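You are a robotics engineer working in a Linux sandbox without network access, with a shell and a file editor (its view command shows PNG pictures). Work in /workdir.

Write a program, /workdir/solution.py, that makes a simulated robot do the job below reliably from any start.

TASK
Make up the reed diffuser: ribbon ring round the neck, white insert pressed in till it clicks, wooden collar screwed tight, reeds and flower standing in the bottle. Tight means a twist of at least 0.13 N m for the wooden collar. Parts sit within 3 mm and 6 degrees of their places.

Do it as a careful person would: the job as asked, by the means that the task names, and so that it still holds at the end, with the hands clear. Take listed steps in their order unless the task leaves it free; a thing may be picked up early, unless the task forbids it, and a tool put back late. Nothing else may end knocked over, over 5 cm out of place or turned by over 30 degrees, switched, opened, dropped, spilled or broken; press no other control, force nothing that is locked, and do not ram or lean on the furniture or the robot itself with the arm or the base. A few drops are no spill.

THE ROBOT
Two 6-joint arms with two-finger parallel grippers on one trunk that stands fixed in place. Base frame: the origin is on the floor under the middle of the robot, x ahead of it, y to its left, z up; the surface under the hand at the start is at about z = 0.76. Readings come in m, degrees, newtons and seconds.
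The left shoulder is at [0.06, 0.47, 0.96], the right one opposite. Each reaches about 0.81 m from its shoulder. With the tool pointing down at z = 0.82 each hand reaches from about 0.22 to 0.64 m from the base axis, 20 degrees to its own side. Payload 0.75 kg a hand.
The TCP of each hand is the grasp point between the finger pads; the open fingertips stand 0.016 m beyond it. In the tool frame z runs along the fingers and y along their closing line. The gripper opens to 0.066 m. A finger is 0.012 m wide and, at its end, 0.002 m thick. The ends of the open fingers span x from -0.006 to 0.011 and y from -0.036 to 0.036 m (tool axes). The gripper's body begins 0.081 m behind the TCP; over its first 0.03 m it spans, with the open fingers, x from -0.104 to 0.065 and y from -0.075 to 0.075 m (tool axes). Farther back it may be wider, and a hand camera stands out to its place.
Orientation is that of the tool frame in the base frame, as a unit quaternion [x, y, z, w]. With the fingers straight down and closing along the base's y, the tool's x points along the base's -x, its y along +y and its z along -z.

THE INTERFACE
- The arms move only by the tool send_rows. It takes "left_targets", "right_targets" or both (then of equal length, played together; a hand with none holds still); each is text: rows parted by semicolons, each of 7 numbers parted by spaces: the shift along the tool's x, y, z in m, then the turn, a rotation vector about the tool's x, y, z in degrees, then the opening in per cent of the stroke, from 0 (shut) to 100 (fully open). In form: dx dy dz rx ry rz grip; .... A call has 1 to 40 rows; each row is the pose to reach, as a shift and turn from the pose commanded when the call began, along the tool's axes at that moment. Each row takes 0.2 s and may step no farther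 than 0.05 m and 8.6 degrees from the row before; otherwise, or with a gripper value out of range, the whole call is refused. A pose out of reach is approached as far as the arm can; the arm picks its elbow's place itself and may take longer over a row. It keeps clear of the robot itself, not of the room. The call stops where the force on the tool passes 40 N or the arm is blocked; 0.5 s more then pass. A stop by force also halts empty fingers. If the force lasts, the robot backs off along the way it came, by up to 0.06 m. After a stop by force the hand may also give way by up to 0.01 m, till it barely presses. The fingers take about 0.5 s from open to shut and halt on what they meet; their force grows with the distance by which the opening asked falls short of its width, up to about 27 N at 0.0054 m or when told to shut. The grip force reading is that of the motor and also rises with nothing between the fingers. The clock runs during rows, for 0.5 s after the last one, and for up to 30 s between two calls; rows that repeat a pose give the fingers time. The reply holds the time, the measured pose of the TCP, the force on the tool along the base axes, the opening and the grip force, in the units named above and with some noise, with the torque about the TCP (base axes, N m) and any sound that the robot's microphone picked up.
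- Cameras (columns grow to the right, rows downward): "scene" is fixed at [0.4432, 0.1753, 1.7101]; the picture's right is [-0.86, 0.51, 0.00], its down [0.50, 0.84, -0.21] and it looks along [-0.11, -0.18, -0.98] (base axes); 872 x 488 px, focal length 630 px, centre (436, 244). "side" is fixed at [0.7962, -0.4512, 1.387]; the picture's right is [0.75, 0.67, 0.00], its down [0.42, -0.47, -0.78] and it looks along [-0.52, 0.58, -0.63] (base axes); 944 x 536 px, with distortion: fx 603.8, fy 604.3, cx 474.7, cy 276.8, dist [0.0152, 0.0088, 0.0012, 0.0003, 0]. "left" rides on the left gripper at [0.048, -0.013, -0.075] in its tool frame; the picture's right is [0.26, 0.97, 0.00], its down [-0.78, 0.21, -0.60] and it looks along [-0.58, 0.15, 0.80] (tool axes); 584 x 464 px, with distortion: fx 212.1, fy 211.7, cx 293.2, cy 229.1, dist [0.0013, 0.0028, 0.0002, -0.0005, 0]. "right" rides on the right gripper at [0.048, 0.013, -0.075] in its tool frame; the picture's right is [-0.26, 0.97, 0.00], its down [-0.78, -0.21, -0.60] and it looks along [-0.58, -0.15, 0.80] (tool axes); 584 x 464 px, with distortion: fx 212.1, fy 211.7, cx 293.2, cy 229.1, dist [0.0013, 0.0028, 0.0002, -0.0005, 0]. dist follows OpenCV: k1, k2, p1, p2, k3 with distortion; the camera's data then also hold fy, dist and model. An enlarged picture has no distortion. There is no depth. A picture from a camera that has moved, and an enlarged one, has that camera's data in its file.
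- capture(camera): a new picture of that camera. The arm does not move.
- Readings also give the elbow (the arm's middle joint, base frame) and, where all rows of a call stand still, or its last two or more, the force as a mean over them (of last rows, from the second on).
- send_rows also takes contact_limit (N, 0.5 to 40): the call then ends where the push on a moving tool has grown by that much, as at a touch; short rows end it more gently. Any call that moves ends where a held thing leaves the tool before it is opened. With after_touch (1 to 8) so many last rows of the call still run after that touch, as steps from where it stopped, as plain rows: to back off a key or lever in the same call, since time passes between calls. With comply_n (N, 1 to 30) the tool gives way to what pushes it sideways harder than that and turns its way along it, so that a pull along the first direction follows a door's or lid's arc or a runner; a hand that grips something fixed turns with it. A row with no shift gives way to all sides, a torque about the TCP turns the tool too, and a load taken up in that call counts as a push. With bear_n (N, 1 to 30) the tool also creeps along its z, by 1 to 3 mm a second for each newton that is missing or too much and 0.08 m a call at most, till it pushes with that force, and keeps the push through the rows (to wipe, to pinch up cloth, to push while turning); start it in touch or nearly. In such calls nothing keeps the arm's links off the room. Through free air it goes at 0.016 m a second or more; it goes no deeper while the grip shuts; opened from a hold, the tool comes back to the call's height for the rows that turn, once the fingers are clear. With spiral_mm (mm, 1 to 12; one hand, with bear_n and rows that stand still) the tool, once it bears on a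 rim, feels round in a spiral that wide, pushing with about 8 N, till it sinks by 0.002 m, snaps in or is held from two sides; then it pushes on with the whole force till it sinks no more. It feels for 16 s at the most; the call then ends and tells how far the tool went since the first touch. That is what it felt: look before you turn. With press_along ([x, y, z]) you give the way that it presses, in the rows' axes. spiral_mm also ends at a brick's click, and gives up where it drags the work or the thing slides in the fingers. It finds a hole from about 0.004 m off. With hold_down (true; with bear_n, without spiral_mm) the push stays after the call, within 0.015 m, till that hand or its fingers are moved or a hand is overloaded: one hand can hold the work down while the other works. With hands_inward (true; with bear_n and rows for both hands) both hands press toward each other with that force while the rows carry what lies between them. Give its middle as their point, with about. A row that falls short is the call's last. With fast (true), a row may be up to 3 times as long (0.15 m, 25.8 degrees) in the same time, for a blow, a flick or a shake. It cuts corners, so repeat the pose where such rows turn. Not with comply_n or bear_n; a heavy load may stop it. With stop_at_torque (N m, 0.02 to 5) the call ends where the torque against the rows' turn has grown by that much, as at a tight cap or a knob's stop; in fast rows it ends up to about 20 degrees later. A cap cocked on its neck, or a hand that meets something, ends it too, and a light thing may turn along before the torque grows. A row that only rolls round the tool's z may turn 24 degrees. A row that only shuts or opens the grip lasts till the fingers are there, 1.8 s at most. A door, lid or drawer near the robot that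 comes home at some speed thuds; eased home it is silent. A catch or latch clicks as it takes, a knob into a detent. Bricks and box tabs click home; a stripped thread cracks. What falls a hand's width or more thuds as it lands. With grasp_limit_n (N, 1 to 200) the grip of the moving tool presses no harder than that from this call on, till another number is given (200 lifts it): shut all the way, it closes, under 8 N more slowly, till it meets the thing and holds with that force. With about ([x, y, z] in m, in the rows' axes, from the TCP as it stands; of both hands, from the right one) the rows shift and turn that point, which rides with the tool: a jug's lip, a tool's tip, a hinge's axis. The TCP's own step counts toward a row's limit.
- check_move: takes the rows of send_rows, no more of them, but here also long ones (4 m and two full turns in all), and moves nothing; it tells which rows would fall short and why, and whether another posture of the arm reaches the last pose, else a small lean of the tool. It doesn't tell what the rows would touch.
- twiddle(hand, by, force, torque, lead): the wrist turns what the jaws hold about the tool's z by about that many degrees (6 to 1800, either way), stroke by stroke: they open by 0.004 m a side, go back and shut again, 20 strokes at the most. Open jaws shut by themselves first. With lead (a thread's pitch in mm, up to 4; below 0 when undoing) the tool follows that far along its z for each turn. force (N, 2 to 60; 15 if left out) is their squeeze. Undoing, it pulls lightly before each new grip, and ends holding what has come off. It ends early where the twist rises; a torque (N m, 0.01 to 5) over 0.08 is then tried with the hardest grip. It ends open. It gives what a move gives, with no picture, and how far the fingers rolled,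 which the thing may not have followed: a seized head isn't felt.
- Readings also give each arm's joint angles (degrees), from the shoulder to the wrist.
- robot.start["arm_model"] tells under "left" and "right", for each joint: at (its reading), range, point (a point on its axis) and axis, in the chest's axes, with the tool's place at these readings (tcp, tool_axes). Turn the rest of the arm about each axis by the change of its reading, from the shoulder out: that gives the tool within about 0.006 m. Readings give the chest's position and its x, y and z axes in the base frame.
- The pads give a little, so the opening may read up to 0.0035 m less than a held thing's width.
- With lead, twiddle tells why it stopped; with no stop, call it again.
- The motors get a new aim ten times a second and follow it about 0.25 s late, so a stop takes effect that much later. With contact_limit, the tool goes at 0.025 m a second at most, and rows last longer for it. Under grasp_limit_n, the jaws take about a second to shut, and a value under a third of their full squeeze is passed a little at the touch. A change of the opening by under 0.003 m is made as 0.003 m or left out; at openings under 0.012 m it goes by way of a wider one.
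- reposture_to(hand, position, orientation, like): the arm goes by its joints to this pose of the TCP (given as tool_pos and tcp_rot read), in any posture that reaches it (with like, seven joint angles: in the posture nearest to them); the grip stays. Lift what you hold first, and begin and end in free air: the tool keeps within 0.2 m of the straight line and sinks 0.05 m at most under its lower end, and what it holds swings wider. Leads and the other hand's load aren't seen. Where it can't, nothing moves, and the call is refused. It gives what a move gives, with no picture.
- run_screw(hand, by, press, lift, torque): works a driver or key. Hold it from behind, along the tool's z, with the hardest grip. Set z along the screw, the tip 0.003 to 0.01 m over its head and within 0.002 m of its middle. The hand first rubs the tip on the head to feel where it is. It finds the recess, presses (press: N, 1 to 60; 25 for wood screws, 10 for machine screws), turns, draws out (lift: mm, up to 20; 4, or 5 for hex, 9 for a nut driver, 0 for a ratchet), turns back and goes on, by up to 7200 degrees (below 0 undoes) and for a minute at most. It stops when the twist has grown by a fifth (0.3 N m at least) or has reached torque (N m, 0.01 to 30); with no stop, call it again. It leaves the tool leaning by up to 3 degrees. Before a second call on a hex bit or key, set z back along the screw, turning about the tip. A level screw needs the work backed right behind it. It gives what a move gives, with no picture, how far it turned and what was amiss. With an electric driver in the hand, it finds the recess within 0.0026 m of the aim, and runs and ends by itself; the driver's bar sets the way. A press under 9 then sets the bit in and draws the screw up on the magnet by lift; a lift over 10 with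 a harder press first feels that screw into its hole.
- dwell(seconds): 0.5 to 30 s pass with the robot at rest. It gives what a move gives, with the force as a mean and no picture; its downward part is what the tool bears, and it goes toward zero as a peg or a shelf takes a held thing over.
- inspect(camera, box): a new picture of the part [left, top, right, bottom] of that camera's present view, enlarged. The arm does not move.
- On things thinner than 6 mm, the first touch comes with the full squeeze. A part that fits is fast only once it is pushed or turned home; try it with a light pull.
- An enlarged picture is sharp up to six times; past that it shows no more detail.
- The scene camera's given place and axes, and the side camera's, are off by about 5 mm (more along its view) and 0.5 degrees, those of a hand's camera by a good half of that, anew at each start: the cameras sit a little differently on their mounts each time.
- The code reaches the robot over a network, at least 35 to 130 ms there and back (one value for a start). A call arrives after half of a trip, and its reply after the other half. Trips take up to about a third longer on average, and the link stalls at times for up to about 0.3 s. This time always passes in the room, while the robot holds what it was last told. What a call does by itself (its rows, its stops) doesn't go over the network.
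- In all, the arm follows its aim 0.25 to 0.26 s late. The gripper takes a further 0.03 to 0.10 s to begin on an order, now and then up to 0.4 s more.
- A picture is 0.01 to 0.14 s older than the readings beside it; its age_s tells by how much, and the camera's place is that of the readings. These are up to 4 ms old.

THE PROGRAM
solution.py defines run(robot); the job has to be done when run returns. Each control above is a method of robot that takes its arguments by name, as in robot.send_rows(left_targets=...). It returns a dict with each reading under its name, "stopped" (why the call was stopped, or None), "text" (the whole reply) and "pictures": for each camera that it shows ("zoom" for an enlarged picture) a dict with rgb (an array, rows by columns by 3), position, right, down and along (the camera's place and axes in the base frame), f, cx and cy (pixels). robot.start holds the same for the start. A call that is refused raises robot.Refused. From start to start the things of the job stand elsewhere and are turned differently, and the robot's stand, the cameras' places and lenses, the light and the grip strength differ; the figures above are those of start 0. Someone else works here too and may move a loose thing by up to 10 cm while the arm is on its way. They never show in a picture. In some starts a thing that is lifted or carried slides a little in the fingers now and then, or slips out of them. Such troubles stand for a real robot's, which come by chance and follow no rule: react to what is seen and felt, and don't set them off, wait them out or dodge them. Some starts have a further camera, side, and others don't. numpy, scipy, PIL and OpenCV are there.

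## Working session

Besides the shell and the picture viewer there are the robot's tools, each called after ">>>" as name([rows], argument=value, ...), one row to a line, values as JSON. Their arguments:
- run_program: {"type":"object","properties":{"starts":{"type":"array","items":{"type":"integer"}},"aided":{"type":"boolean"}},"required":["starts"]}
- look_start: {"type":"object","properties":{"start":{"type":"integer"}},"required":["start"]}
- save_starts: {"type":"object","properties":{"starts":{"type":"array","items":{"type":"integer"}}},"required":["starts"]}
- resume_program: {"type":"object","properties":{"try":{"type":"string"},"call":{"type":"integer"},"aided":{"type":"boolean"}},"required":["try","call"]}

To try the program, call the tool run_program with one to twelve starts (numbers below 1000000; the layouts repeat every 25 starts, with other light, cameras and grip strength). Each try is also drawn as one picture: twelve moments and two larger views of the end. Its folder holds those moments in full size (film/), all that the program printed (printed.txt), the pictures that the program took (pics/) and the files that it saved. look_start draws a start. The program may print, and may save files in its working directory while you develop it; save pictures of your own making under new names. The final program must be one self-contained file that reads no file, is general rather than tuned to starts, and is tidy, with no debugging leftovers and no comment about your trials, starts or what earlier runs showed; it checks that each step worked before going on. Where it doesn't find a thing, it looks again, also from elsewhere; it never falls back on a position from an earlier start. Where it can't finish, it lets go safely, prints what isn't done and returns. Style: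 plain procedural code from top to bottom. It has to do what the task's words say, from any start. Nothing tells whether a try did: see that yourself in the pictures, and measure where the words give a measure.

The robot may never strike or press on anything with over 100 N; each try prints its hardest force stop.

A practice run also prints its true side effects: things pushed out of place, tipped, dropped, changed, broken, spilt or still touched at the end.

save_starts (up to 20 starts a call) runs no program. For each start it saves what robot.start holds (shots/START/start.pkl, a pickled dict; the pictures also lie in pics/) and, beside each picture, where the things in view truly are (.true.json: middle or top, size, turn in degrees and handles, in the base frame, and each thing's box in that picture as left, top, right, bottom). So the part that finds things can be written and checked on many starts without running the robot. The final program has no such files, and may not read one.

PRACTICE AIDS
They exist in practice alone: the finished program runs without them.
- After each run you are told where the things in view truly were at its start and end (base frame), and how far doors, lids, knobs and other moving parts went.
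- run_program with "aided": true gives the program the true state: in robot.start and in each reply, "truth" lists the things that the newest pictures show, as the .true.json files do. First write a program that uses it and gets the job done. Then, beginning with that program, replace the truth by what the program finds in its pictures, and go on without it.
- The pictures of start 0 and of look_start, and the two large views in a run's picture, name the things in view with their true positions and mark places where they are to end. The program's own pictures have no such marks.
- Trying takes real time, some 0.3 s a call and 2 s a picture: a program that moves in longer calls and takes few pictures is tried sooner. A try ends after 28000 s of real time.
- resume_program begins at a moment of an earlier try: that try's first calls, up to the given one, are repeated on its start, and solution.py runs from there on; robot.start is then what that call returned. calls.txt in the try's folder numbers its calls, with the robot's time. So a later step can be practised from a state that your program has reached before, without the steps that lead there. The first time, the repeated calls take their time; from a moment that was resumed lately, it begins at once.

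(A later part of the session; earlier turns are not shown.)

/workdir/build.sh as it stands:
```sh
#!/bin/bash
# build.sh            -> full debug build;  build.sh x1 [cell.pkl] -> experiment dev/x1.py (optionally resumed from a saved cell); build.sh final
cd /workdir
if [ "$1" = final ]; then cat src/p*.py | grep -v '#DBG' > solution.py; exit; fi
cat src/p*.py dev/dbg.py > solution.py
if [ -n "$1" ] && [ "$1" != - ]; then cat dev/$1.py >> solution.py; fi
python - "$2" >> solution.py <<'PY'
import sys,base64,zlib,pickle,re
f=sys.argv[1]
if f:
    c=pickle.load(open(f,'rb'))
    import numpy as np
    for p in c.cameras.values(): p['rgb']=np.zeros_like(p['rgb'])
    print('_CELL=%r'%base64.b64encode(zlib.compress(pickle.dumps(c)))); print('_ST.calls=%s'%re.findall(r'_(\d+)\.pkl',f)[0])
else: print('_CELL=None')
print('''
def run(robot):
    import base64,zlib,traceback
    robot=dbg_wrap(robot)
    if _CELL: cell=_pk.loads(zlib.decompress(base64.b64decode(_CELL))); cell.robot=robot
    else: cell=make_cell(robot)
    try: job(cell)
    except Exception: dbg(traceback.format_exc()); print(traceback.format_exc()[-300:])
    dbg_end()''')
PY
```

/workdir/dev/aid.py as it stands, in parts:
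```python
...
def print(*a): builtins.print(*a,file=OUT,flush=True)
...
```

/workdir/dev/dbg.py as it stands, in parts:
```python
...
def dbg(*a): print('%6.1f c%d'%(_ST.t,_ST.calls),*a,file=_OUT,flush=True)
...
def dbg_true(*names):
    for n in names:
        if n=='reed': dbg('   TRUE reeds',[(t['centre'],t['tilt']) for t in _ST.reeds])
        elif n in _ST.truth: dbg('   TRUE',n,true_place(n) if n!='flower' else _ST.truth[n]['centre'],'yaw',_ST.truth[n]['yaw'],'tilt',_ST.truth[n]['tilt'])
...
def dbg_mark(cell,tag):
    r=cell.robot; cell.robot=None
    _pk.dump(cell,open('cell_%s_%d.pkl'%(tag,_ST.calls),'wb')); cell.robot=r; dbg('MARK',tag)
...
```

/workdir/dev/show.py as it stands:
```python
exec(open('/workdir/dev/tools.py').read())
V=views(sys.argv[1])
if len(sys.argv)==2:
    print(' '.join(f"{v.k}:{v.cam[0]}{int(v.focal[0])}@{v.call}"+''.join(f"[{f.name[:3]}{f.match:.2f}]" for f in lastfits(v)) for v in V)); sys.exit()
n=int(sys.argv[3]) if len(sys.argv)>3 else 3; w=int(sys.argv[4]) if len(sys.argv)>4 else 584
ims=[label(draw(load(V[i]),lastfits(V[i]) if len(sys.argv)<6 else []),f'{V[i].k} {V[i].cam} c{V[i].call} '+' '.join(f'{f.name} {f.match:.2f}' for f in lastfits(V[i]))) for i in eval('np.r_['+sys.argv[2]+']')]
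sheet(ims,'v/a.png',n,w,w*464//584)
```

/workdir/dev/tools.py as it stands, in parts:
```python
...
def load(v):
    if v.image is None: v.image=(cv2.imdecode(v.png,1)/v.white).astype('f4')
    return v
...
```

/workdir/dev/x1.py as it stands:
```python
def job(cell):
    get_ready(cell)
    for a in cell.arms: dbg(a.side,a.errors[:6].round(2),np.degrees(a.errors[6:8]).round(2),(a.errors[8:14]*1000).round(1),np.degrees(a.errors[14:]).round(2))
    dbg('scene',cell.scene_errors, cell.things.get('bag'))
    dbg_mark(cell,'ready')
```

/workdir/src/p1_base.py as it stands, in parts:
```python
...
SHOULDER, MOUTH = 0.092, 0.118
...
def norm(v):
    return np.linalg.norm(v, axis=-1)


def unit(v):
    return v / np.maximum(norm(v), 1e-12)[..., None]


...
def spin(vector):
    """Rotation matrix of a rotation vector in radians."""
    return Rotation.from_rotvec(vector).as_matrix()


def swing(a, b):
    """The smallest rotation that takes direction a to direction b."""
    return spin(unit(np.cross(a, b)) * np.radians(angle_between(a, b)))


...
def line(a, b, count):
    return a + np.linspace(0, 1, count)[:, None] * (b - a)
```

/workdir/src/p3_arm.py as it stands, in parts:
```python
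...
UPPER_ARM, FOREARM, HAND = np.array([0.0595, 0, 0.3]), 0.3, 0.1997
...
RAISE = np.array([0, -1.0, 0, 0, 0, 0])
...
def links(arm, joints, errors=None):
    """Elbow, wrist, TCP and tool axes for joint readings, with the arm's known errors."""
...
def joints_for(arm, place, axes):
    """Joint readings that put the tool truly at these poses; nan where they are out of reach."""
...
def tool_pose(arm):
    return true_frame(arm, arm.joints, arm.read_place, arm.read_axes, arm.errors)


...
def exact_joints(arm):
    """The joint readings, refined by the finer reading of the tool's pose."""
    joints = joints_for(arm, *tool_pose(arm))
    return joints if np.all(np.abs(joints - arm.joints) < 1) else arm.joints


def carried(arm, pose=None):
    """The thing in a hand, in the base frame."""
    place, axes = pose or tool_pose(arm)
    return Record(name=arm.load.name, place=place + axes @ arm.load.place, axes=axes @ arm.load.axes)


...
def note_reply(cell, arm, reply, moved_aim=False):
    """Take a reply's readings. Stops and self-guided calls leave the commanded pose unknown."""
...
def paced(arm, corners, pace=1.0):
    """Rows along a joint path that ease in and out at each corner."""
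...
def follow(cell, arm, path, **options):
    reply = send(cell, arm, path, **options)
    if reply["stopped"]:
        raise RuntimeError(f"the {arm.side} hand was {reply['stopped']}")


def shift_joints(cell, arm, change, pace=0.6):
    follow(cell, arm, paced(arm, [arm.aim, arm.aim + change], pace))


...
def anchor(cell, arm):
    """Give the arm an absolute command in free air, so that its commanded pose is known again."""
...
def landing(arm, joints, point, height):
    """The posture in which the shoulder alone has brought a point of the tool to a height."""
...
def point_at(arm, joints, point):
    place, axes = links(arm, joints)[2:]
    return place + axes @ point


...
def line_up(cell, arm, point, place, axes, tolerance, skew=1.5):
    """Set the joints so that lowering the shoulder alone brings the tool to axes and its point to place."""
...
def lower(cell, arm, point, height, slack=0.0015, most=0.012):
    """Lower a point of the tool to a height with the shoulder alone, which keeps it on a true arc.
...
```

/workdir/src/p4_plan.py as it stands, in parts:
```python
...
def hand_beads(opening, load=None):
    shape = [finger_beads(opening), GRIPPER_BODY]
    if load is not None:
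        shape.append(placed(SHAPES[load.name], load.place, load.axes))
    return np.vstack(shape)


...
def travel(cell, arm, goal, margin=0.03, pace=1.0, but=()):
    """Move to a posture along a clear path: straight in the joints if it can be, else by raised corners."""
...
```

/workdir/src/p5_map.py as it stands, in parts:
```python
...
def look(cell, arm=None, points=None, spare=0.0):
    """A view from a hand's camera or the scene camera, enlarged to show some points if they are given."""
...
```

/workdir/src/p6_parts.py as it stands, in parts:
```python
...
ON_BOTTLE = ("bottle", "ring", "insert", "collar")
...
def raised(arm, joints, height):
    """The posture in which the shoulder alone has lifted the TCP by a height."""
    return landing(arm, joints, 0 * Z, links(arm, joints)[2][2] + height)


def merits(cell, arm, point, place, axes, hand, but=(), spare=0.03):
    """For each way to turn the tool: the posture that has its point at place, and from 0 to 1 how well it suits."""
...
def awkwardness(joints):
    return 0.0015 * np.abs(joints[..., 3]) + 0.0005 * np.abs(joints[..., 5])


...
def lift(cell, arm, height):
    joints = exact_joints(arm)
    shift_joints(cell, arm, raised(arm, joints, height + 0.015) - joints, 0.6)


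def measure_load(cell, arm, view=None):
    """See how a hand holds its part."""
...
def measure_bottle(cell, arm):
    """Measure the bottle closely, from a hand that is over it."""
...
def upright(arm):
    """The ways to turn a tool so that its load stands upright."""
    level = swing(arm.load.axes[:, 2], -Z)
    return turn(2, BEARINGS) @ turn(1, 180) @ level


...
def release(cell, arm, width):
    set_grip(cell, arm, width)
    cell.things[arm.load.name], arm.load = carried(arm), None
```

```bash
cd /workdir && cut -c1-400 runs/031_start0/out.txt
```

```text
 204.8 c143 sh back3 rows1 sd rad,tan,z [0.37 0.29 0.72] z [ 0.7 -0.2  1.  -0.7  0.4 -1.2 -0.1] lag [-0.06  0.38  0.37  0.06  0.05 -0.19] sd [0.04 0.1  0.08 0.07 0.14 0.1 ]
 215.9 c150 sh back3 rows3 sd rad,tan,z [0.33 0.19 1.79] z [ 1.7 -0.4 -0.6 -1.8 -2.8  2.1  1.8] lag [-0.06  0.24  0.56 -0.02 -0.11 -0.21] sd [0.02 0.27 0.19 0.05 0.21 0.05]
 231.3 c157 sh back3 rows6 sd rad,tan,z [0.41 0.13 1.4 ] z [ 0.9 -1.2  1.2  1.1 -2.   1.7 -1.6] lag [-0.03  0.3   0.6  -0.04  0.01 -0.21] sd [0.02 0.17 0.11 0.05 0.17 0.03]
 240.2 c164 sh back4 rows1 sd rad,tan,z [0.34 0.29 1.19] z [ 0.2 -1.2 -2.2  0.5  1.1  0.2  1.4] lag [ 0.03  0.19  0.56  0.05 -0.07 -0.03] sd [0.02 0.18 0.15 0.09 0.2  0.12]
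 251.5 c171 sh back4 rows3 sd rad,tan,z [0.6  0.28 0.86] z [-0.4 -0.2 -0.3 -0.8  2.  -0.  -0.1] lag [ 0.03  0.22  0.54 -0.   -0.13 -0.05] sd [0.02 0.13 0.2  0.08 0.1  0.08]
 266.8 c178 sh back4 rows6 sd rad,tan,z [0.46 0.22 1.05] z [-0.1  1.  -2.1  0.1  0.1 -0.3  1.4] lag [ 0.01  0.23  0.64  0.01 -0.1  -0.15] sd [0.02 0.11 0.09 0.1  0.06 0.07]
 280.8 c192 sh 2call sd rad,tan,z [0.44 0.24 1.62] z [-1.9 -0.9  2.2  2.1 -1.8 -0.8  1.1] lag [-0.    0.31  0.54  0.08 -0.04 -0.21] sd [0.02 0.18 0.18 0.09 0.18 0.02]
 296.6 c199 wrist sd rad,tan,z [0.73 0.15 0.36] z [ 0.4  0.5 -0.1 -0.2  0.2 -0.2 -0.6] lag [ 0.    0.78  0.44 -0.12  0.27 -0.02] sd [0.02 0.06 0.07 0.02 0.19 0.1 ]
 326.1 c206 wrist slow sd rad,tan,z [0.66 0.23 0.45] z [ 0.1  0.5  0.3 -0.5 -0.5 -0.5  0.5] lag [-0.    0.89  0.46 -0.05  0.09  0.09] sd [0.01 0.07 0.14 0.07 0.14 0.02]
 341.7 c213 roll4 sd rad,tan,z [0.28 0.19 0.58] z [ 0.2  0.5  0.3 -0.3 -0.3  0.8 -1.1] lag [-0.02  0.97  0.42  0.28  0.06 -0.14] sd [0.01 0.03 0.16 0.05 0.19 0.08]
 351.5 c220 still sd rad,tan,z [0.21 0.09 0.18] z [-0.3 -0.2  0.  -0.   0.1  0.2  0.2] lag [-0.02  1.    0.49  0.16 -0.04 -0.09] sd [0.02 0.06 0.14 0.04 0.08 0.03]
 369.6 c227 dwell sd rad,tan,z [0.09 0.07 0.07] z [-0.2 -0.1  0.   0.   0.   0.   0. ] lag [ 0.01  1.08  0.26  0.04  0.07 -0.04] sd [0.01 0.04 0.07 0.01 0.08 0.01]
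 379.5 c239 creep sd rad,tan,z [0.34 0.12 4.17] z [ 4.6  4.4  4.   3.8  3.7  0.5  0.3  0.1 -3.1 -5.8 -5.9 -6.7] lag [-0.04  0.54  0.35  0.08 -0.05 -0.13] sd [0.02 0.18 0.13 0.05 0.15 0.04]
```

```bash
cd /workdir && cat > dev/x11.py <<'E'
def job(cell):
    arm,right=cell.arms
    shift_joints(cell,arm,8*RAISE); anchor(cell,arm); shift_joints(cell,arm,-3*RAISE); base=arm.aim.copy()
    P0=tool_pose(arm)[0]; d=unit((P0-arm.shoulder)*[1,1,0]); B=np.c_[d,np.cross(Z,d),Z]*1000; e=np.eye(6)
    def rep(tag,f,n=8,ax=2):
        P=[tool_pose(arm)[0]]
        for i in range(n): f(i); P.append(tool_pose(arm)[0])
        Q=(np.array(P)-P0)@B
        dbg(tag,Q[:,ax].round(1),'end',Q[-1].round(1),'lag',(exact_joints(arm)-arm.aim).round(2))
    dw=lambda s:lambda i:note_reply(cell,arm,cell.robot.dwell(seconds=s))
    rep('dwell1',dw(1)); rep('dwell5',dw(5))
    for b in (0.3,0.5,-0.3,-0.5):
        follow(cell,arm,[arm.aim-b*RAISE]); rep(f'bias{b} dwell2',dw(2)); rep('   rows',lambda i:follow(cell,arm,[arm.aim]*8),5); 
    for j,ax in((4,0),(3,1)):
      for b in (0.15,0.15,-0.15,-0.15):
        rep(f'j{j} bias{b}',lambda i:follow(cell,arm,[arm.aim+b*e[j]]) if i==0 else dw(1)(i),6,ax)
E
./build.sh x11 runs/030_start0/cell_over_134.pkl
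```

```text
(no output)
```

>>> resume_program(try="030_start0", call=134)

```text
start 0: the program ran to its end; ended at 454 s after 123 calls; force stops 0; side effects: rd bottle is still touched; rd insert is still touched; picture: runs/032_start0/film.png
truly, at the start (base frame, m): diffuser bottle middle [0.439, 0.083, 0.819], turned -46.0 degrees; ribbon ring middle [0.516, -0.139, 0.764], turned -17.0 degrees; reed middle [0.389, -0.047, 0.859], turned -90.0 degrees; reed middle [0.389, -0.123, 0.859], turned -90.0 degrees; reed middle [0.441, -0.047, 0.859], turned -90.0 degrees; wood flower middle [0.302, -0.114, 0.765], turned 39.0 degrees; neck insert middle [0.497, 0.21, 0.766], turned -7.0 degrees; wooden collar middle [0.338, 0.009, 0.772], turned 29.0 degrees; reed block middle [0.415, -0.085, 0.777], turned -90.0 degrees; 25 dollar hang tag middle [0.338, 0.287, 0.76], turned 177.0 degrees; 35 dollar hang tag middle [0.395, 0.287, 0.76], turned 180.0 degrees; 50 dollar hang tag middle [0.452, 0.287, 0.76], turned -177.0 degrees; fern gift bow middle [0.703, 0.191, 0.986], turned -88.0 degrees; fern gift bag front handle middle [0.721, 0.195, 1.003], turned -88.0 degrees; fern gift bag back handle middle [0.767, 0.2, 1.009], turned -90.0 degrees; bottle cap middle [0.744, 0.234, 0.914], turned -83.0 degrees
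truly, at the end (base frame, m): diffuser bottle middle [0.438, 0.085, 0.819], turned -45.0 degrees; ribbon ring middle [0.435, 0.084, 0.856], turned -59.0 degrees; reed middle [0.389, -0.047, 0.859], turned -90.0 degrees; reed middle [0.389, -0.123, 0.859], turned -90.0 degrees; reed middle [0.441, -0.047, 0.859], turned -90.0 degrees; wood flower middle [0.302, -0.114, 0.765], turned 39.0 degrees; neck insert middle [0.44, 0.08, 0.936], turned -45.0 degrees; wooden collar middle [0.338, 0.009, 0.772], turned 29.0 degrees; reed block middle [0.415, -0.085, 0.777], turned -90.0 degrees; 50 dollar hang tag middle [0.452, 0.287, 0.76], turned -177.0 degrees; 35 dollar hang tag middle [0.395, 0.287, 0.76], turned 180.0 degrees; 25 dollar hang tag middle [0.338, 0.287, 0.76], turned 177.0 degrees; fern gift bow middle [0.703, 0.191, 0.986], turned -88.0 degrees; packed bath pouf middle [0.696, 0.217, 0.815], turned -86.0 degrees; fern gift bag front handle middle [0.721, 0.195, 1.003], turned -88.0 degrees; clear cap middle [0.75, 0.159, 0.934], turned -85.0 degrees
```

```bash
cd /workdir && cut -c1-400 runs/032_start0/out.txt
```

```text
 210.3 c145 dwell1 [ 0.  -0.4 -0.7 -1.  -1.3 -1.6 -1.9 -2.1 -2.3] end [-0.2 -0.4 -2.3] lag [ 0.02  0.47  0.52 -0.09 -0.14 -0.14]
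 254.9 c153 dwell5 [-2.3 -2.9 -3.6 -4.  -4.5 -4.8 -5.2 -5.4 -5.6] end [-0.3 -0.6 -5.6] lag [-0.04  0.77  0.6   0.11 -0.21 -0.22]
 276.4 c162 bias0.3 dwell2 [-5.6 -5.8 -6.1 -6.4 -6.6 -6.9 -7.2 -7.4 -7.6] end [-0.3 -0.2 -7.6] lag [-0.01  0.64  0.67 -0.09 -0.3  -0.2 ]
 287.3 c167    rows [-7.6 -7.7 -7.8 -8.  -8.1 -8.2] end [-0.2 -0.3 -8.2] lag [ 0.    0.67  0.75 -0.09 -0.39 -0.19]
 308.7 c176 bias0.5 dwell2 [-10.  -10.5 -10.7 -10.8 -10.9 -11.1 -11.2 -11.2 -11.4] end [ -0.5  -0.8 -11.4] lag [-0.03  0.63  0.53  0.15 -0.11 -0.08]
 319.7 c181    rows [-11.4 -11.5 -11.7 -11.8 -11.9 -12.1] end [ -0.3  -0.6 -12.1] lag [-0.02  0.83  0.31  0.07  0.06 -0.06]
 341.1 c190 bias-0.3 dwell2 [-12.4 -12.5 -12.5 -12.4 -12.4 -12.4 -12.4 -12.4 -12.4] end [ -0.3  -0.2 -12.4] lag [ 0.03  1.09  0.43 -0.19 -0.08 -0.1 ]
 352.1 c195    rows [-12.4 -12.4 -12.3 -12.3 -12.3 -12.3] end [ -0.3  -0.2 -12.3] lag [ 0.03  1.09  0.42 -0.19 -0.06 -0.1 ]
 373.5 c204 bias-0.5 dwell2 [-12.2 -11.9 -11.2 -10.8 -10.7 -10.4 -10.   -9.8  -9.5] end [-0.1 -0.3 -9.5] lag [ 0.06  1.39  0.23 -0.23  0.09 -0.11]
 384.4 c209    rows [-9.5 -9.5 -9.3 -9.1 -9.  -8.7] end [-0.1 -0.  -8.7] lag [ 0.    1.23  0.37 -0.15 -0.03 -0.17]
 393.1 c215 j4 bias0.15 [-0.1 -0.1 -0.3 -0.6 -0.7 -0.7 -0.8] end [-0.8 -0.5 -9.6] lag [ 0.05  1.07  0.83 -0.15 -0.48 -0.14]
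 401.9 c221 j4 bias0.15 [-0.8 -0.8 -1.  -1.2 -1.3 -1.3 -1.4] end [-1.4 -0.7 -9.5] lag [ 0.06  1.    0.93 -0.12 -0.55 -0.13]
 410.5 c227 j4 bias-0.15 [-1.4 -1.5 -1.4 -1.4 -1.4 -1.5 -1.5] end [-1.5 -0.8 -9.1] lag [ 0.04  0.85  1.12 -0.04 -0.57 -0.16]
 419.3 c233 j4 bias-0.15 [-1.5 -1.8 -1.7 -1.5 -1.4 -1.  -0.9] end [-0.9 -0.5 -7.6] lag [ 0.01  1.    0.58 -0.04 -0.03 -0.18]
 428.0 c239 j3 bias0.15 [-0.5 -0.4 -0.4 -0.7 -0.7 -0.7 -0.7] end [-0.3 -0.7 -6.6] lag [ 0.05  0.93  0.51 -0.25 -0.12 -0.11]
 436.7 c245 j3 bias0.15 [-0.7 -0.7 -0.7 -0.8 -0.8 -0.8 -0.8] end [-0.2 -0.8 -6.5] lag [ 0.06  0.95  0.46 -0.4  -0.09 -0.1 ]
 445.4 c251 j3 bias-0.15 [-0.8 -0.9 -0.9 -0.9 -0.9 -0.9 -1.1] end [-0.1 -1.1 -6.8] lag [ 0.09  1.08  0.27 -0.22  0.08 -0.08]
 454.1 c257 j3 bias-0.15 [-1.1 -1.2 -1.1 -1.1 -1.1 -1.1 -1.1] end [-0.1 -1.1 -6.4] lag [ 0.09  1.09  0.17 -0.07  0.17 -0.08]
```

```bash
cd /workdir
cat > dev/x12.py <<'E'
def creep_down(cell,arm,point,height):
    for i in range(80):
        left=point_at(arm,exact_joints(arm),point)[2]-height
        if left<0.0001: return
        before=left
        note_reply(cell,arm,cell.robot.dwell(seconds=float(np.clip(left/0.0008,0.5,3))))
        left=point_at(arm,exact_joints(arm),point)[2]-height
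        lag=exact_joints(arm)[1]-arm.aim[1]
        dbg('    creep',round(left*1000,1),round(lag,2))
        if lag>0.6: follow(cell,arm,[arm.aim-0.12*RAISE])
def job(cell):
    arm,right=cell.arms; mouth=cell.things['bottle'].place+MOUTH*Z; TH=12
    measure_load(cell,arm)
    up=upright(arm); lows=np.vstack([unit(up[:,:,1]*[1,1,0])*s for s in(1,-1)])
    axes=spin(np.cross(Z,lows)*np.radians(TH))@np.vstack([up,up])
    J,m=merits(cell,arm,arm.load.place,mouth,axes,hand_beads(0.04),ON_BOTTLE)
    k=np.argmax(np.where(m>0.5,m-awkwardness(J),-1)); axes=axes[k]; low=lows[k]; dbg(J[k],low)
    travel(cell,arm,raised(arm,J[k],0.04),margin=0.02)
    want=spin(np.cross(Z,low)*np.radians(TH))
    for height in (0.022,0.009,0.005):
        view,mouth=measure_bottle(cell,arm); measure_load(cell,arm)
        axes=swing(axes@arm.load.axes[:,2],want@Z)@axes
        tip=arm.load.place+axes.T@want@low*0.01003
        target=mouth+low*(0.0102-0.0025)-0.0009*Z
        line_up(cell,arm,tip,target,axes,0.001 if height>0.006 else 0.0006)
        if height>0.006: lower(cell,arm,tip,target[2]+height,0.003)
    def where(t):
        d=point_at(arm,exact_joints(arm),tip)-target; dbg(t,'along,across,z',np.round(1000*np.array([d@low,d@np.cross(Z,low),d[2]]),1)); dbg_true('insert','bottle')
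    where('start'); cell.S=Record(tip=tip,target=target,low=low,mouth=mouth); dbg_mark(cell,'tilt')
    creep_down(cell,arm,tip,target[2]); look(cell,arm,mouth,0.035); where('dipped'); dbg_mark(cell,'dipped')
    j=exact_joints(arm); _,w,p,a=links(arm,j); a2=spin(-np.cross(Z,low)*0.0105/norm(p-w))@a
    dj=joints_for(arm,w+HAND*a2[:,2],a2)-j; dbg(dj)
    follow(cell,arm,list(line(arm.aim,arm.aim+dj,8)[1:])); look(cell,arm,mouth,0.035); where('swept')
    for i in range(8):
        follow(cell,arm,[arm.aim-0.15*RAISE]); where('down')
        if point_at(arm,exact_joints(arm),tip)[2]<mouth[2]-0.006: break
    look(cell,arm,mouth,0.035); where('in')
    release(cell,arm,0.042); look(cell,arm,mouth,0.035); where('released'); lift(cell,arm,0.03); look(cell,arm,mouth,0.035); where('lifted')
    dbg_mark(cell,'in')
E
./build.sh x12 runs/019_start0/cell_held_103.pkl
```

```text
(no output)
```

>>> resume_program(try="019_start0", call=103, aided=true)

```text
start 0: the program ran to its end; ended at 203 s after 52 calls; force stops 0; side effects: none; picture: runs/033_start0/film.png
truly, at the start (base frame, m): diffuser bottle middle [0.439, 0.083, 0.819], turned -46.0 degrees; ribbon ring middle [0.516, -0.139, 0.764], turned -17.0 degrees; reed middle [0.389, -0.047, 0.859], turned -90.0 degrees; reed middle [0.389, -0.123, 0.859], turned -90.0 degrees; reed middle [0.441, -0.047, 0.859], turned -90.0 degrees; wood flower middle [0.302, -0.114, 0.765], turned 39.0 degrees; neck insert middle [0.497, 0.21, 0.766], turned -7.0 degrees; wooden collar middle [0.338, 0.009, 0.772], turned 29.0 degrees; reed block middle [0.415, -0.085, 0.777], turned -90.0 degrees; 25 dollar hang tag middle [0.338, 0.287, 0.76], turned 177.0 degrees; 35 dollar hang tag middle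 [0.395, 0.287, 0.76], turned 180.0 degrees; 50 dollar hang tag middle [0.452, 0.287, 0.76], turned -177.0 degrees; fern gift bow middle [0.703, 0.191, 0.986], turned -88.0 degrees; fern gift bag front handle middle [0.721, 0.195, 1.003], turned -88.0 degrees; fern gift bag back handle middle [0.767, 0.2, 1.009], turned -90.0 degrees; bottle cap middle [0.744, 0.234, 0.914], turned -83.0 degrees
truly, at the end (base frame, m): diffuser bottle middle [0.439, 0.082, 0.819], turned -46.0 degrees; ribbon ring middle [0.438, 0.081, 0.856], turned -40.0 degrees; reed middle [0.389, -0.047, 0.859], turned -90.0 degrees; reed middle [0.389, -0.123, 0.859], turned -90.0 degrees; reed middle [0.441, -0.047, 0.859], turned -90.0 degrees; wood flower middle [0.302, -0.114, 0.765], turned 39.0 degrees; neck insert middle [0.438, 0.083, 0.881], turned -16.0 degrees; wooden collar middle [0.338, 0.009, 0.772], turned 29.0 degrees; reed block middle [0.415, -0.085, 0.777], turned -90.0 degrees; 50 dollar hang tag middle [0.452, 0.287, 0.76], turned -177.0 degrees; 35 dollar hang tag middle [0.395, 0.287, 0.76], turned 180.0 degrees; 25 dollar hang tag middle [0.338, 0.287, 0.76], turned 177.0 degrees; fern gift bow middle [0.703, 0.191, 0.986], turned -88.0 degrees; packed bath pouf middle [0.696, 0.217, 0.815], turned -86.0 degrees; clear cap middle [0.75, 0.159, 0.934], turned -85.0 degrees; fern gift bag middle [0.736, 0.201, 0.861]
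```

```bash
cd /workdir && cut -c1-200 runs/033_start0/out.txt | uniq -f2; python dev/show.py 33
```

```text
   0.0 c104    load 0.8313253012048193 [ 0.6093 -0.6183 -1.0233] [-5.8991  2.8262]
   0.0 c104 [48.6671 43.4077 54.7412 -8.01   84.9406  4.6474] [-0.707  -0.7072  0.    ]
   0.0 c104    travel left 0 2 [49. 39. 55. -8. 85.  5.] [0.053 0.031]
 157.3 c106    bottle 0.7734806629834254 [0.4087 0.2975 0.1739] [0.0487 0.1994]
 157.3 c107    load 0.8363636363636363 [-0.2714  0.2293  0.1552] [-10.1746  -5.8367]
 157.3 c107    line_up [ 4.  -0.3 -0. ] [ 0.1 -0.3  0. ]
 159.5 c108    line_up [-2.4  2.5 -0. ] [0.2 0.3 0.2]
 160.7 c109    line_up [-1.1 -0.4 -0. ] [-0.6  0.1 -0. ]
 161.9 c110    line_up [ 1.1 -1.4 -0. ] [-0.8 -0.5 -0.2]
 163.1 c111    line_up [-0.1 -0.3 -0. ] [-0.5 -0.3  0. ]
 165.7 c115    bottle 0.6687898089171974 [ 0.68    0.0127 -0.4328] [-0.0082 -0.0065]
 165.7 c116    load 0.83125 [ 0.0094  0.0202 -0.1139] [-9.4686 -7.039 ]
 165.7 c116    line_up [ 1.8 -1.5 -0. ] [-0.4 -0.5 -0.1]
 167.4 c117    line_up [-0.6  0.8 -0. ] [0.1 0.1 0. ]
 169.9 c121    bottle 0.6821705426356589 [ 0.7996 -0.0227 -0.5141] [0.0151 0.092 ]
 169.9 c122    load 0.9006211180124224 [-0.9941  0.4831  1.2052] [ -9.94   -10.0987]
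 169.9 c122    line_up [ 1.1 -0.7 -0. ] [-2.6  0.9 -0.2]
 172.2 c123    line_up [-1.2  2.3 -0. ] [0.1 0.3 0.4]
 173.4 c124    line_up [-0.7 -1.1 -0. ] [-0.4  0.1  0.1]
 174.6 c125    line_up [ 0.5 -0.7  0. ] [-0.4 -0.1  0.1]
 175.8 c126    line_up [-3.5 -1.  -0. ] [-0.2  0.6  0. ]
 177.1 c127    line_up [ 2.4 -0.   0. ] [ 0.2 -0.9 -0.5]
 178.4 c128    line_up [ 1.7 -0.1  0. ] [-0.1 -0.4 -0.3]
 179.6 c129    line_up [-1.   0.4  0. ] [ 0.2  0.1 -0.2]
 180.8 c130    line_up [0.8 0.6 0. ] [-0.  -0.2 -0.1]
 182.0 c131    line_up [1.7 0.3 0. ] [-0.1 -0.4 -0.1]
 183.2 c132    line_up [-1.5 -0.2  0. ] [-0.1  0.2  0.1]
 184.5 c133    line_up [-1.8 -1.4  0. ] [-0.1  0.2  0.1]
 185.7 c134    line_up [1.6 0.4 0. ] [ 0.1 -0.7 -0.2]
 186.9 c135    line_up [-3.3 -1.4 -0. ] [ 0.   0.  -0.4]
 188.1 c136    line_up [1.9 1.4 0. ] [ 0.6 -1.1 -0.7]
 189.3 c137    line_up [2.8 0.  0. ] [-0.2 -0.9 -0.1]
 190.5 c138    line_up [-1.4  1.5  0. ] [ 0.4  0.1 -0. ]
 191.7 c139    line_up [0.9 0.2 0. ] [-0.2 -0.1 -0.2]
 191.7 c139 start along,across,z [ 0.7 -0.7 -1.2]
 191.7 c139    TRUE insert [0.441  0.082  0.8785] yaw -34.0 tilt 26
 191.7 c139    TRUE bottle [0.439 0.083 0.76 ] yaw -45.0 tilt 0
 191.7 c139 MARK tilt
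 191.7 c140 dipped along,across,z [ 0.7 -0.6 -0.9]
 191.7 c140    TRUE insert [0.441  0.082  0.8785] yaw -34.0 tilt 25
 191.7 c140    TRUE bottle [0.439 0.083 0.76 ] yaw -45.0 tilt 0
 191.7 c140 MARK dipped
 191.7 c140 [ 0.      0.      0.      3.0217 -0.2678 -0.3968]
 194.0 c142 swept along,across,z [ 9.  -0.7 -1.6]
 194.0 c142    TRUE insert [0.436  0.076  0.8785] yaw -32.0 tilt 32
 194.0 c142    TRUE bottle [0.437 0.08  0.761] yaw -45.0 tilt 4
 194.9 c143 down along,across,z [ 9.3 -0.1 -2. ]
 194.9 c143    TRUE insert [0.436  0.075  0.8785] yaw -32.0 tilt 32
 194.9 c143    TRUE bottle [0.437 0.079 0.761] yaw -45.0 tilt 4
 195.7 c144 down along,across,z [ 9.3 -0.1 -2.3]
 195.7 c144    TRUE insert [0.436  0.075  0.8785] yaw -32.0 tilt 34
 195.7 c144    TRUE bottle [0.438 0.079 0.761] yaw -45.0 tilt 4
 196.5 c145 down along,across,z [ 9.3 -1.9 -2.4]
 196.5 c145    TRUE insert [0.435  0.076  0.8785] yaw -32.0 tilt 34
 196.5 c145    TRUE bottle [0.437 0.08  0.761] yaw -46.0 tilt 3
 197.3 c146 down along,across,z [ 9.3 -1.8 -2.4]
 197.3 c146    TRUE insert [0.435  0.076  0.8785] yaw -32.0 tilt 34
 197.3 c146    TRUE bottle [0.437 0.08  0.761] yaw -46.0 tilt 3
 198.2 c147 down along,across,z [ 9.3 -1.7 -2.4]
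 198.2 c147    TRUE insert [0.435  0.076  0.8785] yaw -32.0 tilt 34
 198.2 c147    TRUE bottle [0.437 0.08  0.761] yaw -46.0 tilt 3
 199.0 c148 down along,across,z [ 9.2 -1.1 -2.5]
 199.0 c148    TRUE insert [0.435  0.076  0.8775] yaw -32.0 tilt 34
 199.0 c148    TRUE bottle [0.437 0.079 0.761] yaw -46.0 tilt 3
 199.9 c149 down along,across,z [ 9.1 -0.7 -2.3]
 199.9 c149    TRUE insert [0.436  0.075  0.8775] yaw -32.0 tilt 34
 199.9 c149    TRUE bottle [0.437 0.079 0.761] yaw -46.0 tilt 4
 200.7 c150 down along,across,z [ 9.1 -0.6 -2.3]
 200.7 c150    TRUE insert [0.436  0.075  0.8775] yaw -32.0 tilt 34
 200.7 c150    TRUE bottle [0.437 0.079 0.761] yaw -46.0 tilt 4
 200.7 c151 in along,across,z [ 8.8 -0.3 -2.3]
 200.7 c151    TRUE insert [0.436  0.075  0.8775] yaw -32.0 tilt 34
 200.7 c151    TRUE bottle [0.437 0.079 0.761] yaw -46.0 tilt 4
 201.8 c153 released along,across,z [13.8 -0.4 -1.7]
 201.8 c153    TRUE insert [0.426  0.067  0.8775] yaw -25.0 tilt 30
 201.8 c153    TRUE bottle [0.433 0.074 0.763] yaw -46.0 tilt 10
 203.3 c155 lifted along,across,z [12.8  0.2 15.5]
 203.3 c155    TRUE insert [0.438  0.083  0.8745] yaw -16.0 tilt 35
 203.3 c155    TRUE bottle [0.439 0.082 0.76 ] yaw -46.0 tilt 0
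 203.3 c155 MARK in
0:l1062@104[ins0.83] 1:l704@106[bot0.77] 2:l1074@107[ins0.84] 3:l665@115[bot0.67] 4:l1074@116[ins0.83] 5:l600@121[bot0.68] 6:l1074@122[ins0.90] 7:l713@140 8:l724@142 9:l713@151 10:l724@153 11:l821@155
```

```bash
cd /workdir && cat >> src/p3_arm.py <<'E'


def trail(arm, point):
    """How far a point of the tool stands above its commanded place."""
    return point_at(arm, exact_joints(arm), point)[2] - point_at(arm, arm.aim, point)[2]


def level_change(arm, point, shift):
    """The change of the waist and wrist joints that shifts a point of the tool sideways."""
    joints, used = exact_joints(arm), np.eye(6)[[0, 3, 4]] * [[0.5], [1], [1]]
    slopes = point_at(arm, joints + 0.1 * used, point) - point_at(arm, joints, point)
    return 0.1 * np.linalg.solve(slopes @ slopes.T + 5e-9 * np.eye(3), slopes @ (shift * [1, 1, 0])) @ used


def come_down(cell, arm, point, height):
    """Rise a little and come down to a height. Gives the trails, lower and upper, between which friction holds the arm."""
    start = max(point_at(arm, exact_joints(arm), point)[2], height)
    follow(cell, arm, paced(arm, [arm.aim, landing(arm, arm.aim, point, start + 0.04)], 0.5))
    least = trail(arm, point)
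    follow(cell, arm, paced(arm, [arm.aim, landing(arm, arm.aim, point, height + 0.012)], 0.5))
    follow(cell, arm, paced(arm, [arm.aim, landing(arm, arm.aim, point, height - trail(arm, point))], 0.3))
    return np.array([least, trail(arm, point)])


def creep(cell, arm, point, target, trails, tolerance=0.0004):
    """Let a point of the tool creep to a target, pushing too lightly to make the joints jump.

    Returns False where something keeps it from getting to the target's height.
    """
    heights, arrived = [], False
    while not arrived and len(heights) < 90:
        here = point_at(arm, exact_joints(arm), point)
        miss = target - here
        heights.append(here[2])
        arrived = abs(miss[2]) < 0.0002 and norm(miss[:2]) < tolerance * (1 + len(heights) / 30)
        stalled = len(heights) > 4 and abs(miss[2]) > 0.0006 and (here[2] - heights[-4]) * np.sign(miss[2]) < 0.00015
        push = 0 if arrived or stalled else np.clip(miss[2] / 0.0005, -1, 1) * 0.3 * np.ptp(trails)
        aim = arm.aim + level_change(arm, point, 0.35 * miss) * (push != 0)
        dbg("   creep", np.round(miss * 1000, 1), arm.force[2])  #DBG
        follow(cell, arm, [landing(arm, aim, point, here[2] + push - trails.mean())] * (4 if push else 1))
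        if stalled:
            break
    return arrived
E
cat > dev/x12.py <<'E'
def job(cell):
    arm,right=cell.arms; mouth=cell.things['bottle'].place+MOUTH*Z; TH=11
    measure_load(cell,arm)
    up=upright(arm); lows=np.vstack([unit(up[:,:,1]*[1,1,0])*s for s in(1,-1)])
    axes=spin(np.cross(Z,lows)*np.radians(TH))@np.vstack([up,up])
    J,m=merits(cell,arm,arm.load.place,mouth,axes,hand_beads(0.04),ON_BOTTLE)
    k=np.argmax(np.where(m>0.5,m-awkwardness(J),-1)); axes=axes[k]; low=lows[k]; dbg(J[k],low)
    travel(cell,arm,raised(arm,J[k],0.045),margin=0.02)
    want=spin(np.cross(Z,low)*np.radians(TH))
    for height in (0.024,0.007):
        view,mouth=measure_bottle(cell,arm); measure_load(cell,arm)
        axes=swing(axes@arm.load.axes[:,2],want@Z)@axes
        tip=arm.load.place+axes.T@want@low*0.01003
        line_up(cell,arm,tip,mouth+low*0.0113,axes,0.0015)
        trails=come_down(cell,arm,tip,mouth[2]+height); dbg('trails',trails)
    def where(t):
        d=point_at(arm,exact_joints(arm),tip)-mouth; dbg(t,'along,across,z',np.round(1000*np.array([d@low,d@np.cross(Z,low),d[2]]),1)); look(cell,arm,mouth,0.035); dbg_true('insert','bottle')
    view,mouth=measure_bottle(cell,arm); measure_load(cell,arm)
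    low=unit(carried(arm).axes[:,2]*[1,1,0]); tip=arm.load.place+unit(np.cross(arm.load.axes[:,2],np.cross(tool_pose(arm)[1].T@low,arm.load.axes[:,2])))*0.01003
    where('start'); cell.S=Record(tip=tip,low=low,mouth=mouth,trails=trails); dbg_mark(cell,'tilt')
    creep(cell,arm,tip,mouth+low*0.0113+0.003*Z,trails)
    dbg(creep(cell,arm,tip,mouth+low*0.0113-0.004*Z,trails)); where('touch')
    dz=point_at(arm,exact_joints(arm),tip)[2]-mouth[2]; sight=mouth-view.eye; mouth=mouth+sight*dz/sight[2]
    creep(cell,arm,tip,mouth+low*0.0113+0.0008*Z,trails,0.002)
    follow(cell,arm,list(line(arm.aim,arm.aim+level_change(arm,tip,mouth+low*0.008-point_at(arm,exact_joints(arm),tip)),4)[1:]))
    dbg(creep(cell,arm,tip,mouth+low*0.008-0.0009*Z,trails)); where('dipped'); dbg_mark(cell,'dipped')
    follow(cell,arm,list(line(arm.aim,arm.aim+level_change(arm,tip,low*0.008),9)[1:])); where('swept')
    dbg(creep(cell,arm,tip,point_at(arm,exact_joints(arm),tip)*[1,1,0]+(mouth[2]-0.006)*Z,trails,0.002)); where('in')
    release(cell,arm,0.042); where('released'); lift(cell,arm,0.03); where('lifted')
    dbg_mark(cell,'in')
E
./build.sh x12 runs/019_start0/cell_held_103.pkl
cat > dev/log.py <<'E'
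import sys,glob,re
f=glob.glob(f'/workdir/runs/{int(sys.argv[1]):03d}_*/out.txt' if '_' not in sys.argv[1] else f'/workdir/runs/{sys.argv[1]}/out.txt')[0]
skip=sys.argv[2].split(',') if len(sys.argv)>2 else []
out=[];prev=None
for l in open(f):
    l=l.rstrip(); m=re.match(r'\s*[\d.]+ c\d+\s+(creep|line_up) (.*)',l)
    if any(s in l for s in skip): continue
    if m:
        v=re.sub(r'\s+',' ',m.group(2)).replace('[ ','[').replace(' ]',']').replace('. ',' ').replace('.]',']')
        if m.group(1)=='line_up': v=v.split(']')[0]+']'
        if prev==m.group(1): out[-1]+=' '+v
        else: out.append(l[:m.start(2)]+v)
        prev=m.group(1)
    else: out.append(l[:260]); prev=None
print('\n'.join(re.sub(r' +',' ',o) for o in out))
E
```

```text
(no output)
```

>>> resume_program(try="019_start0", call=103, aided=true)

```text
start 0: the program ran to its end; ended at 240 s after 76 calls; force stops 0; side effects: none; picture: runs/034_start0/film.png
truly, at the start (base frame, m): diffuser bottle middle [0.439, 0.083, 0.819], turned -46.0 degrees; ribbon ring middle [0.516, -0.139, 0.764], turned -17.0 degrees; reed middle [0.389, -0.047, 0.859], turned -90.0 degrees; reed middle [0.389, -0.123, 0.859], turned -90.0 degrees; reed middle [0.441, -0.047, 0.859], turned -90.0 degrees; wood flower middle [0.302, -0.114, 0.765], turned 39.0 degrees; neck insert middle [0.497, 0.21, 0.766], turned -7.0 degrees; wooden collar middle [0.338, 0.009, 0.772], turned 29.0 degrees; reed block middle [0.415, -0.085, 0.777], turned -90.0 degrees; 25 dollar hang tag middle [0.338, 0.287, 0.76], turned 177.0 degrees; 35 dollar hang tag middle [0.395, 0.287, 0.76], turned 180.0 degrees; 50 dollar hang tag middle [0.452, 0.287, 0.76], turned -177.0 degrees; fern gift bow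 middle [0.703, 0.191, 0.986], turned -88.0 degrees; fern gift bag front handle middle [0.721, 0.195, 1.003], turned -88.0 degrees; fern gift bag back handle middle [0.767, 0.2, 1.009], turned -90.0 degrees; bottle cap middle [0.744, 0.234, 0.914], turned -83.0 degrees
truly, at the end (base frame, m): diffuser bottle middle [0.439, 0.083, 0.819], turned -46.0 degrees; ribbon ring middle [0.438, 0.08, 0.856], turned -41.0 degrees; reed middle [0.389, -0.047, 0.859], turned -90.0 degrees; reed middle [0.389, -0.123, 0.859], turned -90.0 degrees; reed middle [0.441, -0.047, 0.859], turned -90.0 degrees; wood flower middle [0.302, -0.114, 0.765], turned 39.0 degrees; neck insert middle [0.432, 0.082, 0.884], turned -45.0 degrees; wooden collar middle [0.338, 0.009, 0.772], turned 29.0 degrees; reed block middle [0.415, -0.085, 0.777], turned -90.0 degrees; 50 dollar hang tag middle [0.452, 0.287, 0.76], turned -177.0 degrees; 35 dollar hang tag middle [0.395, 0.287, 0.76], turned 180.0 degrees; 25 dollar hang tag middle [0.338, 0.287, 0.76], turned 177.0 degrees; fern gift bow middle [0.703, 0.191, 0.986], turned -88.0 degrees; packed bath pouf middle [0.696, 0.217, 0.815], turned -86.0 degrees; fern gift bag front handle middle [0.721, 0.195, 1.003], turned -88.0 degrees; clear cap middle [0.75, 0.159, 0.934], turned -85.0 degrees
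```

```bash
cd /workdir && python dev/log.py 34
```

```text
 0.0 c104 load 0.8121212121212121 [ 0.4708 -0.5359 -0.8478] [-5.7983 2.8678]
 0.0 c104 [48.3043 43.2783 54.8842 -7.1158 84.6934 4.1872] [-0.7071 -0.7072 0. ]
 0.0 c104 travel left 0 2 [48. 39. 55. -7. 85. 4.] [0.053 0.036]
 157.2 c106 bottle 0.7287234042553191 [0.5121 0.2591 0.2331] [-0.0297 0.054 ]
 157.2 c107 load 0.8363636363636363 [ 0.1121 0.0521 -0.2094] [-9.7946 -4.906 ]
 157.2 c107 line_up [1.3 -2 -0] [-1.5 -1.1 -0] [-1.4 1.9 -0] [0.1 -0.1 -0]
 165.3 c113 trails [-0.0237 -0.0057]
 165.3 c114 bottle 0.6481481481481481 [0.224 0.0367 0.285 ] [0.0063 0.1686]
 165.3 c115 load 0.8363636363636363 [-0.0875 0.0251 0.0014] [-8.9139 -5.4737]
 165.3 c115 line_up [1.3 -1.1 -0] [-0.9 0.5 -0]
 170.3 c119 trails [-0.0242 -0.0075]
 170.3 c120 bottle 0.7230769230769231 [0.4616 0.0935 0.0386] [-0.0718 0.21 ]
 170.3 c121 load 0.9386503067484663 [-1.0204 0.5353 1.2995] [-8.8658 -8.6806]
 170.3 c121 start along,across,z [11.6 -1.4 8.1]
 170.3 c122 TRUE insert [0.436 0.082 0.8875] yaw -22.0 tilt 10
 170.3 c122 TRUE bottle [0.439 0.083 0.76 ] yaw -46.0 tilt 0
 170.3 c122 MARK tilt
 170.3 c122 creep [1.2 -0.8 -5.1] -1.9 [1.4 -0.5 -5.1] -0.2 [1.3 -0.4 -5.1] -0.7 [0.5 0.4 -6.1] -0.1 [0.4 0.5 -6.1] 0.4 [-0.3 1.3 -13.4] 1.2 [-0.5 0.1 -11.5] 1.7 [0.2 -0.1 -11.3] -1.1 [0.2 -0.1 -11.4] -0.9 [0.2 -0.1 -11.4] 0.1
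 183.7 c132 False
 183.7 c132 touch along,across,z [11.3 -0.8 8.3]
 183.7 c133 TRUE insert [0.437 0.081 0.8885] yaw -22.0 tilt 10
 183.7 c133 TRUE bottle [0.439 0.083 0.76 ] yaw -46.0 tilt 0
 183.7 c133 creep [-5.7 1.2 0.8] -1.0 [-4.2 0 0.6] -3.7 [-2.8 0.6 0.2] -2.8 [-2.9 0.5 -0.1] -2.3 [-2 -0.4 0.3] -0.9 [-0.5 -1.4 -0.5] -1.6 [-1 -0.3 -0.2] -2.2 [-0.9 -0.1 -0.3] -1.9 [-0.2 0.3 -0.2] 0.6 [-0.1 0.3 -0.2] 0.5 [0 0.2 -0.2] 0.1 [0 0.2 -0.2] 0.3 [0.1 0.2 -0.2] 1.0 [0.2 0.2 -0.2] -0.5 [0.2 0.2 -0.2] 1.3 [0.3 0.2 -0.2] -0.1 [0.3 0.2 -0.3] -0.2 [0.3 0.2 -0.3] 0.6 [0.3 0.2 -0.3] 0.4 [0.3 0.2 -0.3] 0.8 [0.4 0.3 -0.3] 0.3 [0.4 0.4 -0.3] 1.1 [0.4 0.4 -0.3] 0.5 [0.4 0.4 -0.3] 0.2 [0.4 0.4 -0.4] 0.0 [0.1 0.6 -0.3] 1.7 [0.2 0.4 -0] 2.0 [0.6 0.1 -1.8] -0.2 [-0.6 -0 -2.1] -0.3 [-0.6 0.1 -2.2] -0.5 [-0.6 0.1 -2.2] 0.4 [-0.7 0.1 -2.1] 1.3
 228.6 c166 False
 228.6 c166 dipped along,across,z [7.6 0.6 2.4]
 228.6 c167 TRUE insert [0.436 0.084 0.8915] yaw -22.0 tilt 10
 228.6 c167 TRUE bottle [0.439 0.083 0.76 ] yaw -46.0 tilt 0
 228.6 c167 MARK dipped
 230.9 c168 swept along,across,z [13.9 0.8 2.1]
 230.9 c169 TRUE insert [0.431 0.08 0.8905] yaw -23.0 tilt 10
 230.9 c169 TRUE bottle [0.439 0.083 0.76 ] yaw -46.0 tilt 0
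 230.9 c169 creep [0 0 -8] -1.2 [0.9 -0 -7.3] -1.8 [0.9 0.1 -7.3] -1.2 [0.8 0.2 -7.3] -0.4 [0.8 0.2 -7.4] -0.6
 237.4 c174 False
 237.4 c174 in along,across,z [14.6 1.1 0.7]
 237.4 c175 TRUE insert [0.431 0.079 0.8895] yaw -23.0 tilt 10
 237.4 c175 TRUE bottle [0.439 0.083 0.76 ] yaw -46.0 tilt 0
 238.5 c176 released along,across,z [14.6 0.3 1. ]
 238.5 c177 TRUE insert [0.432 0.082 0.8775] yaw -45.0 tilt 0
 238.5 c177 TRUE bottle [0.439 0.083 0.76 ] yaw -46.0 tilt 0
 240.0 c178 lifted along,across,z [14.7 3.9 36.3]
 240.0 c179 TRUE insert [0.432 0.082 0.8775] yaw -45.0 tilt 0
 240.0 c179 TRUE bottle [0.439 0.083 0.76 ] yaw -46.0 tilt 0
 240.0 c179 MARK in
```

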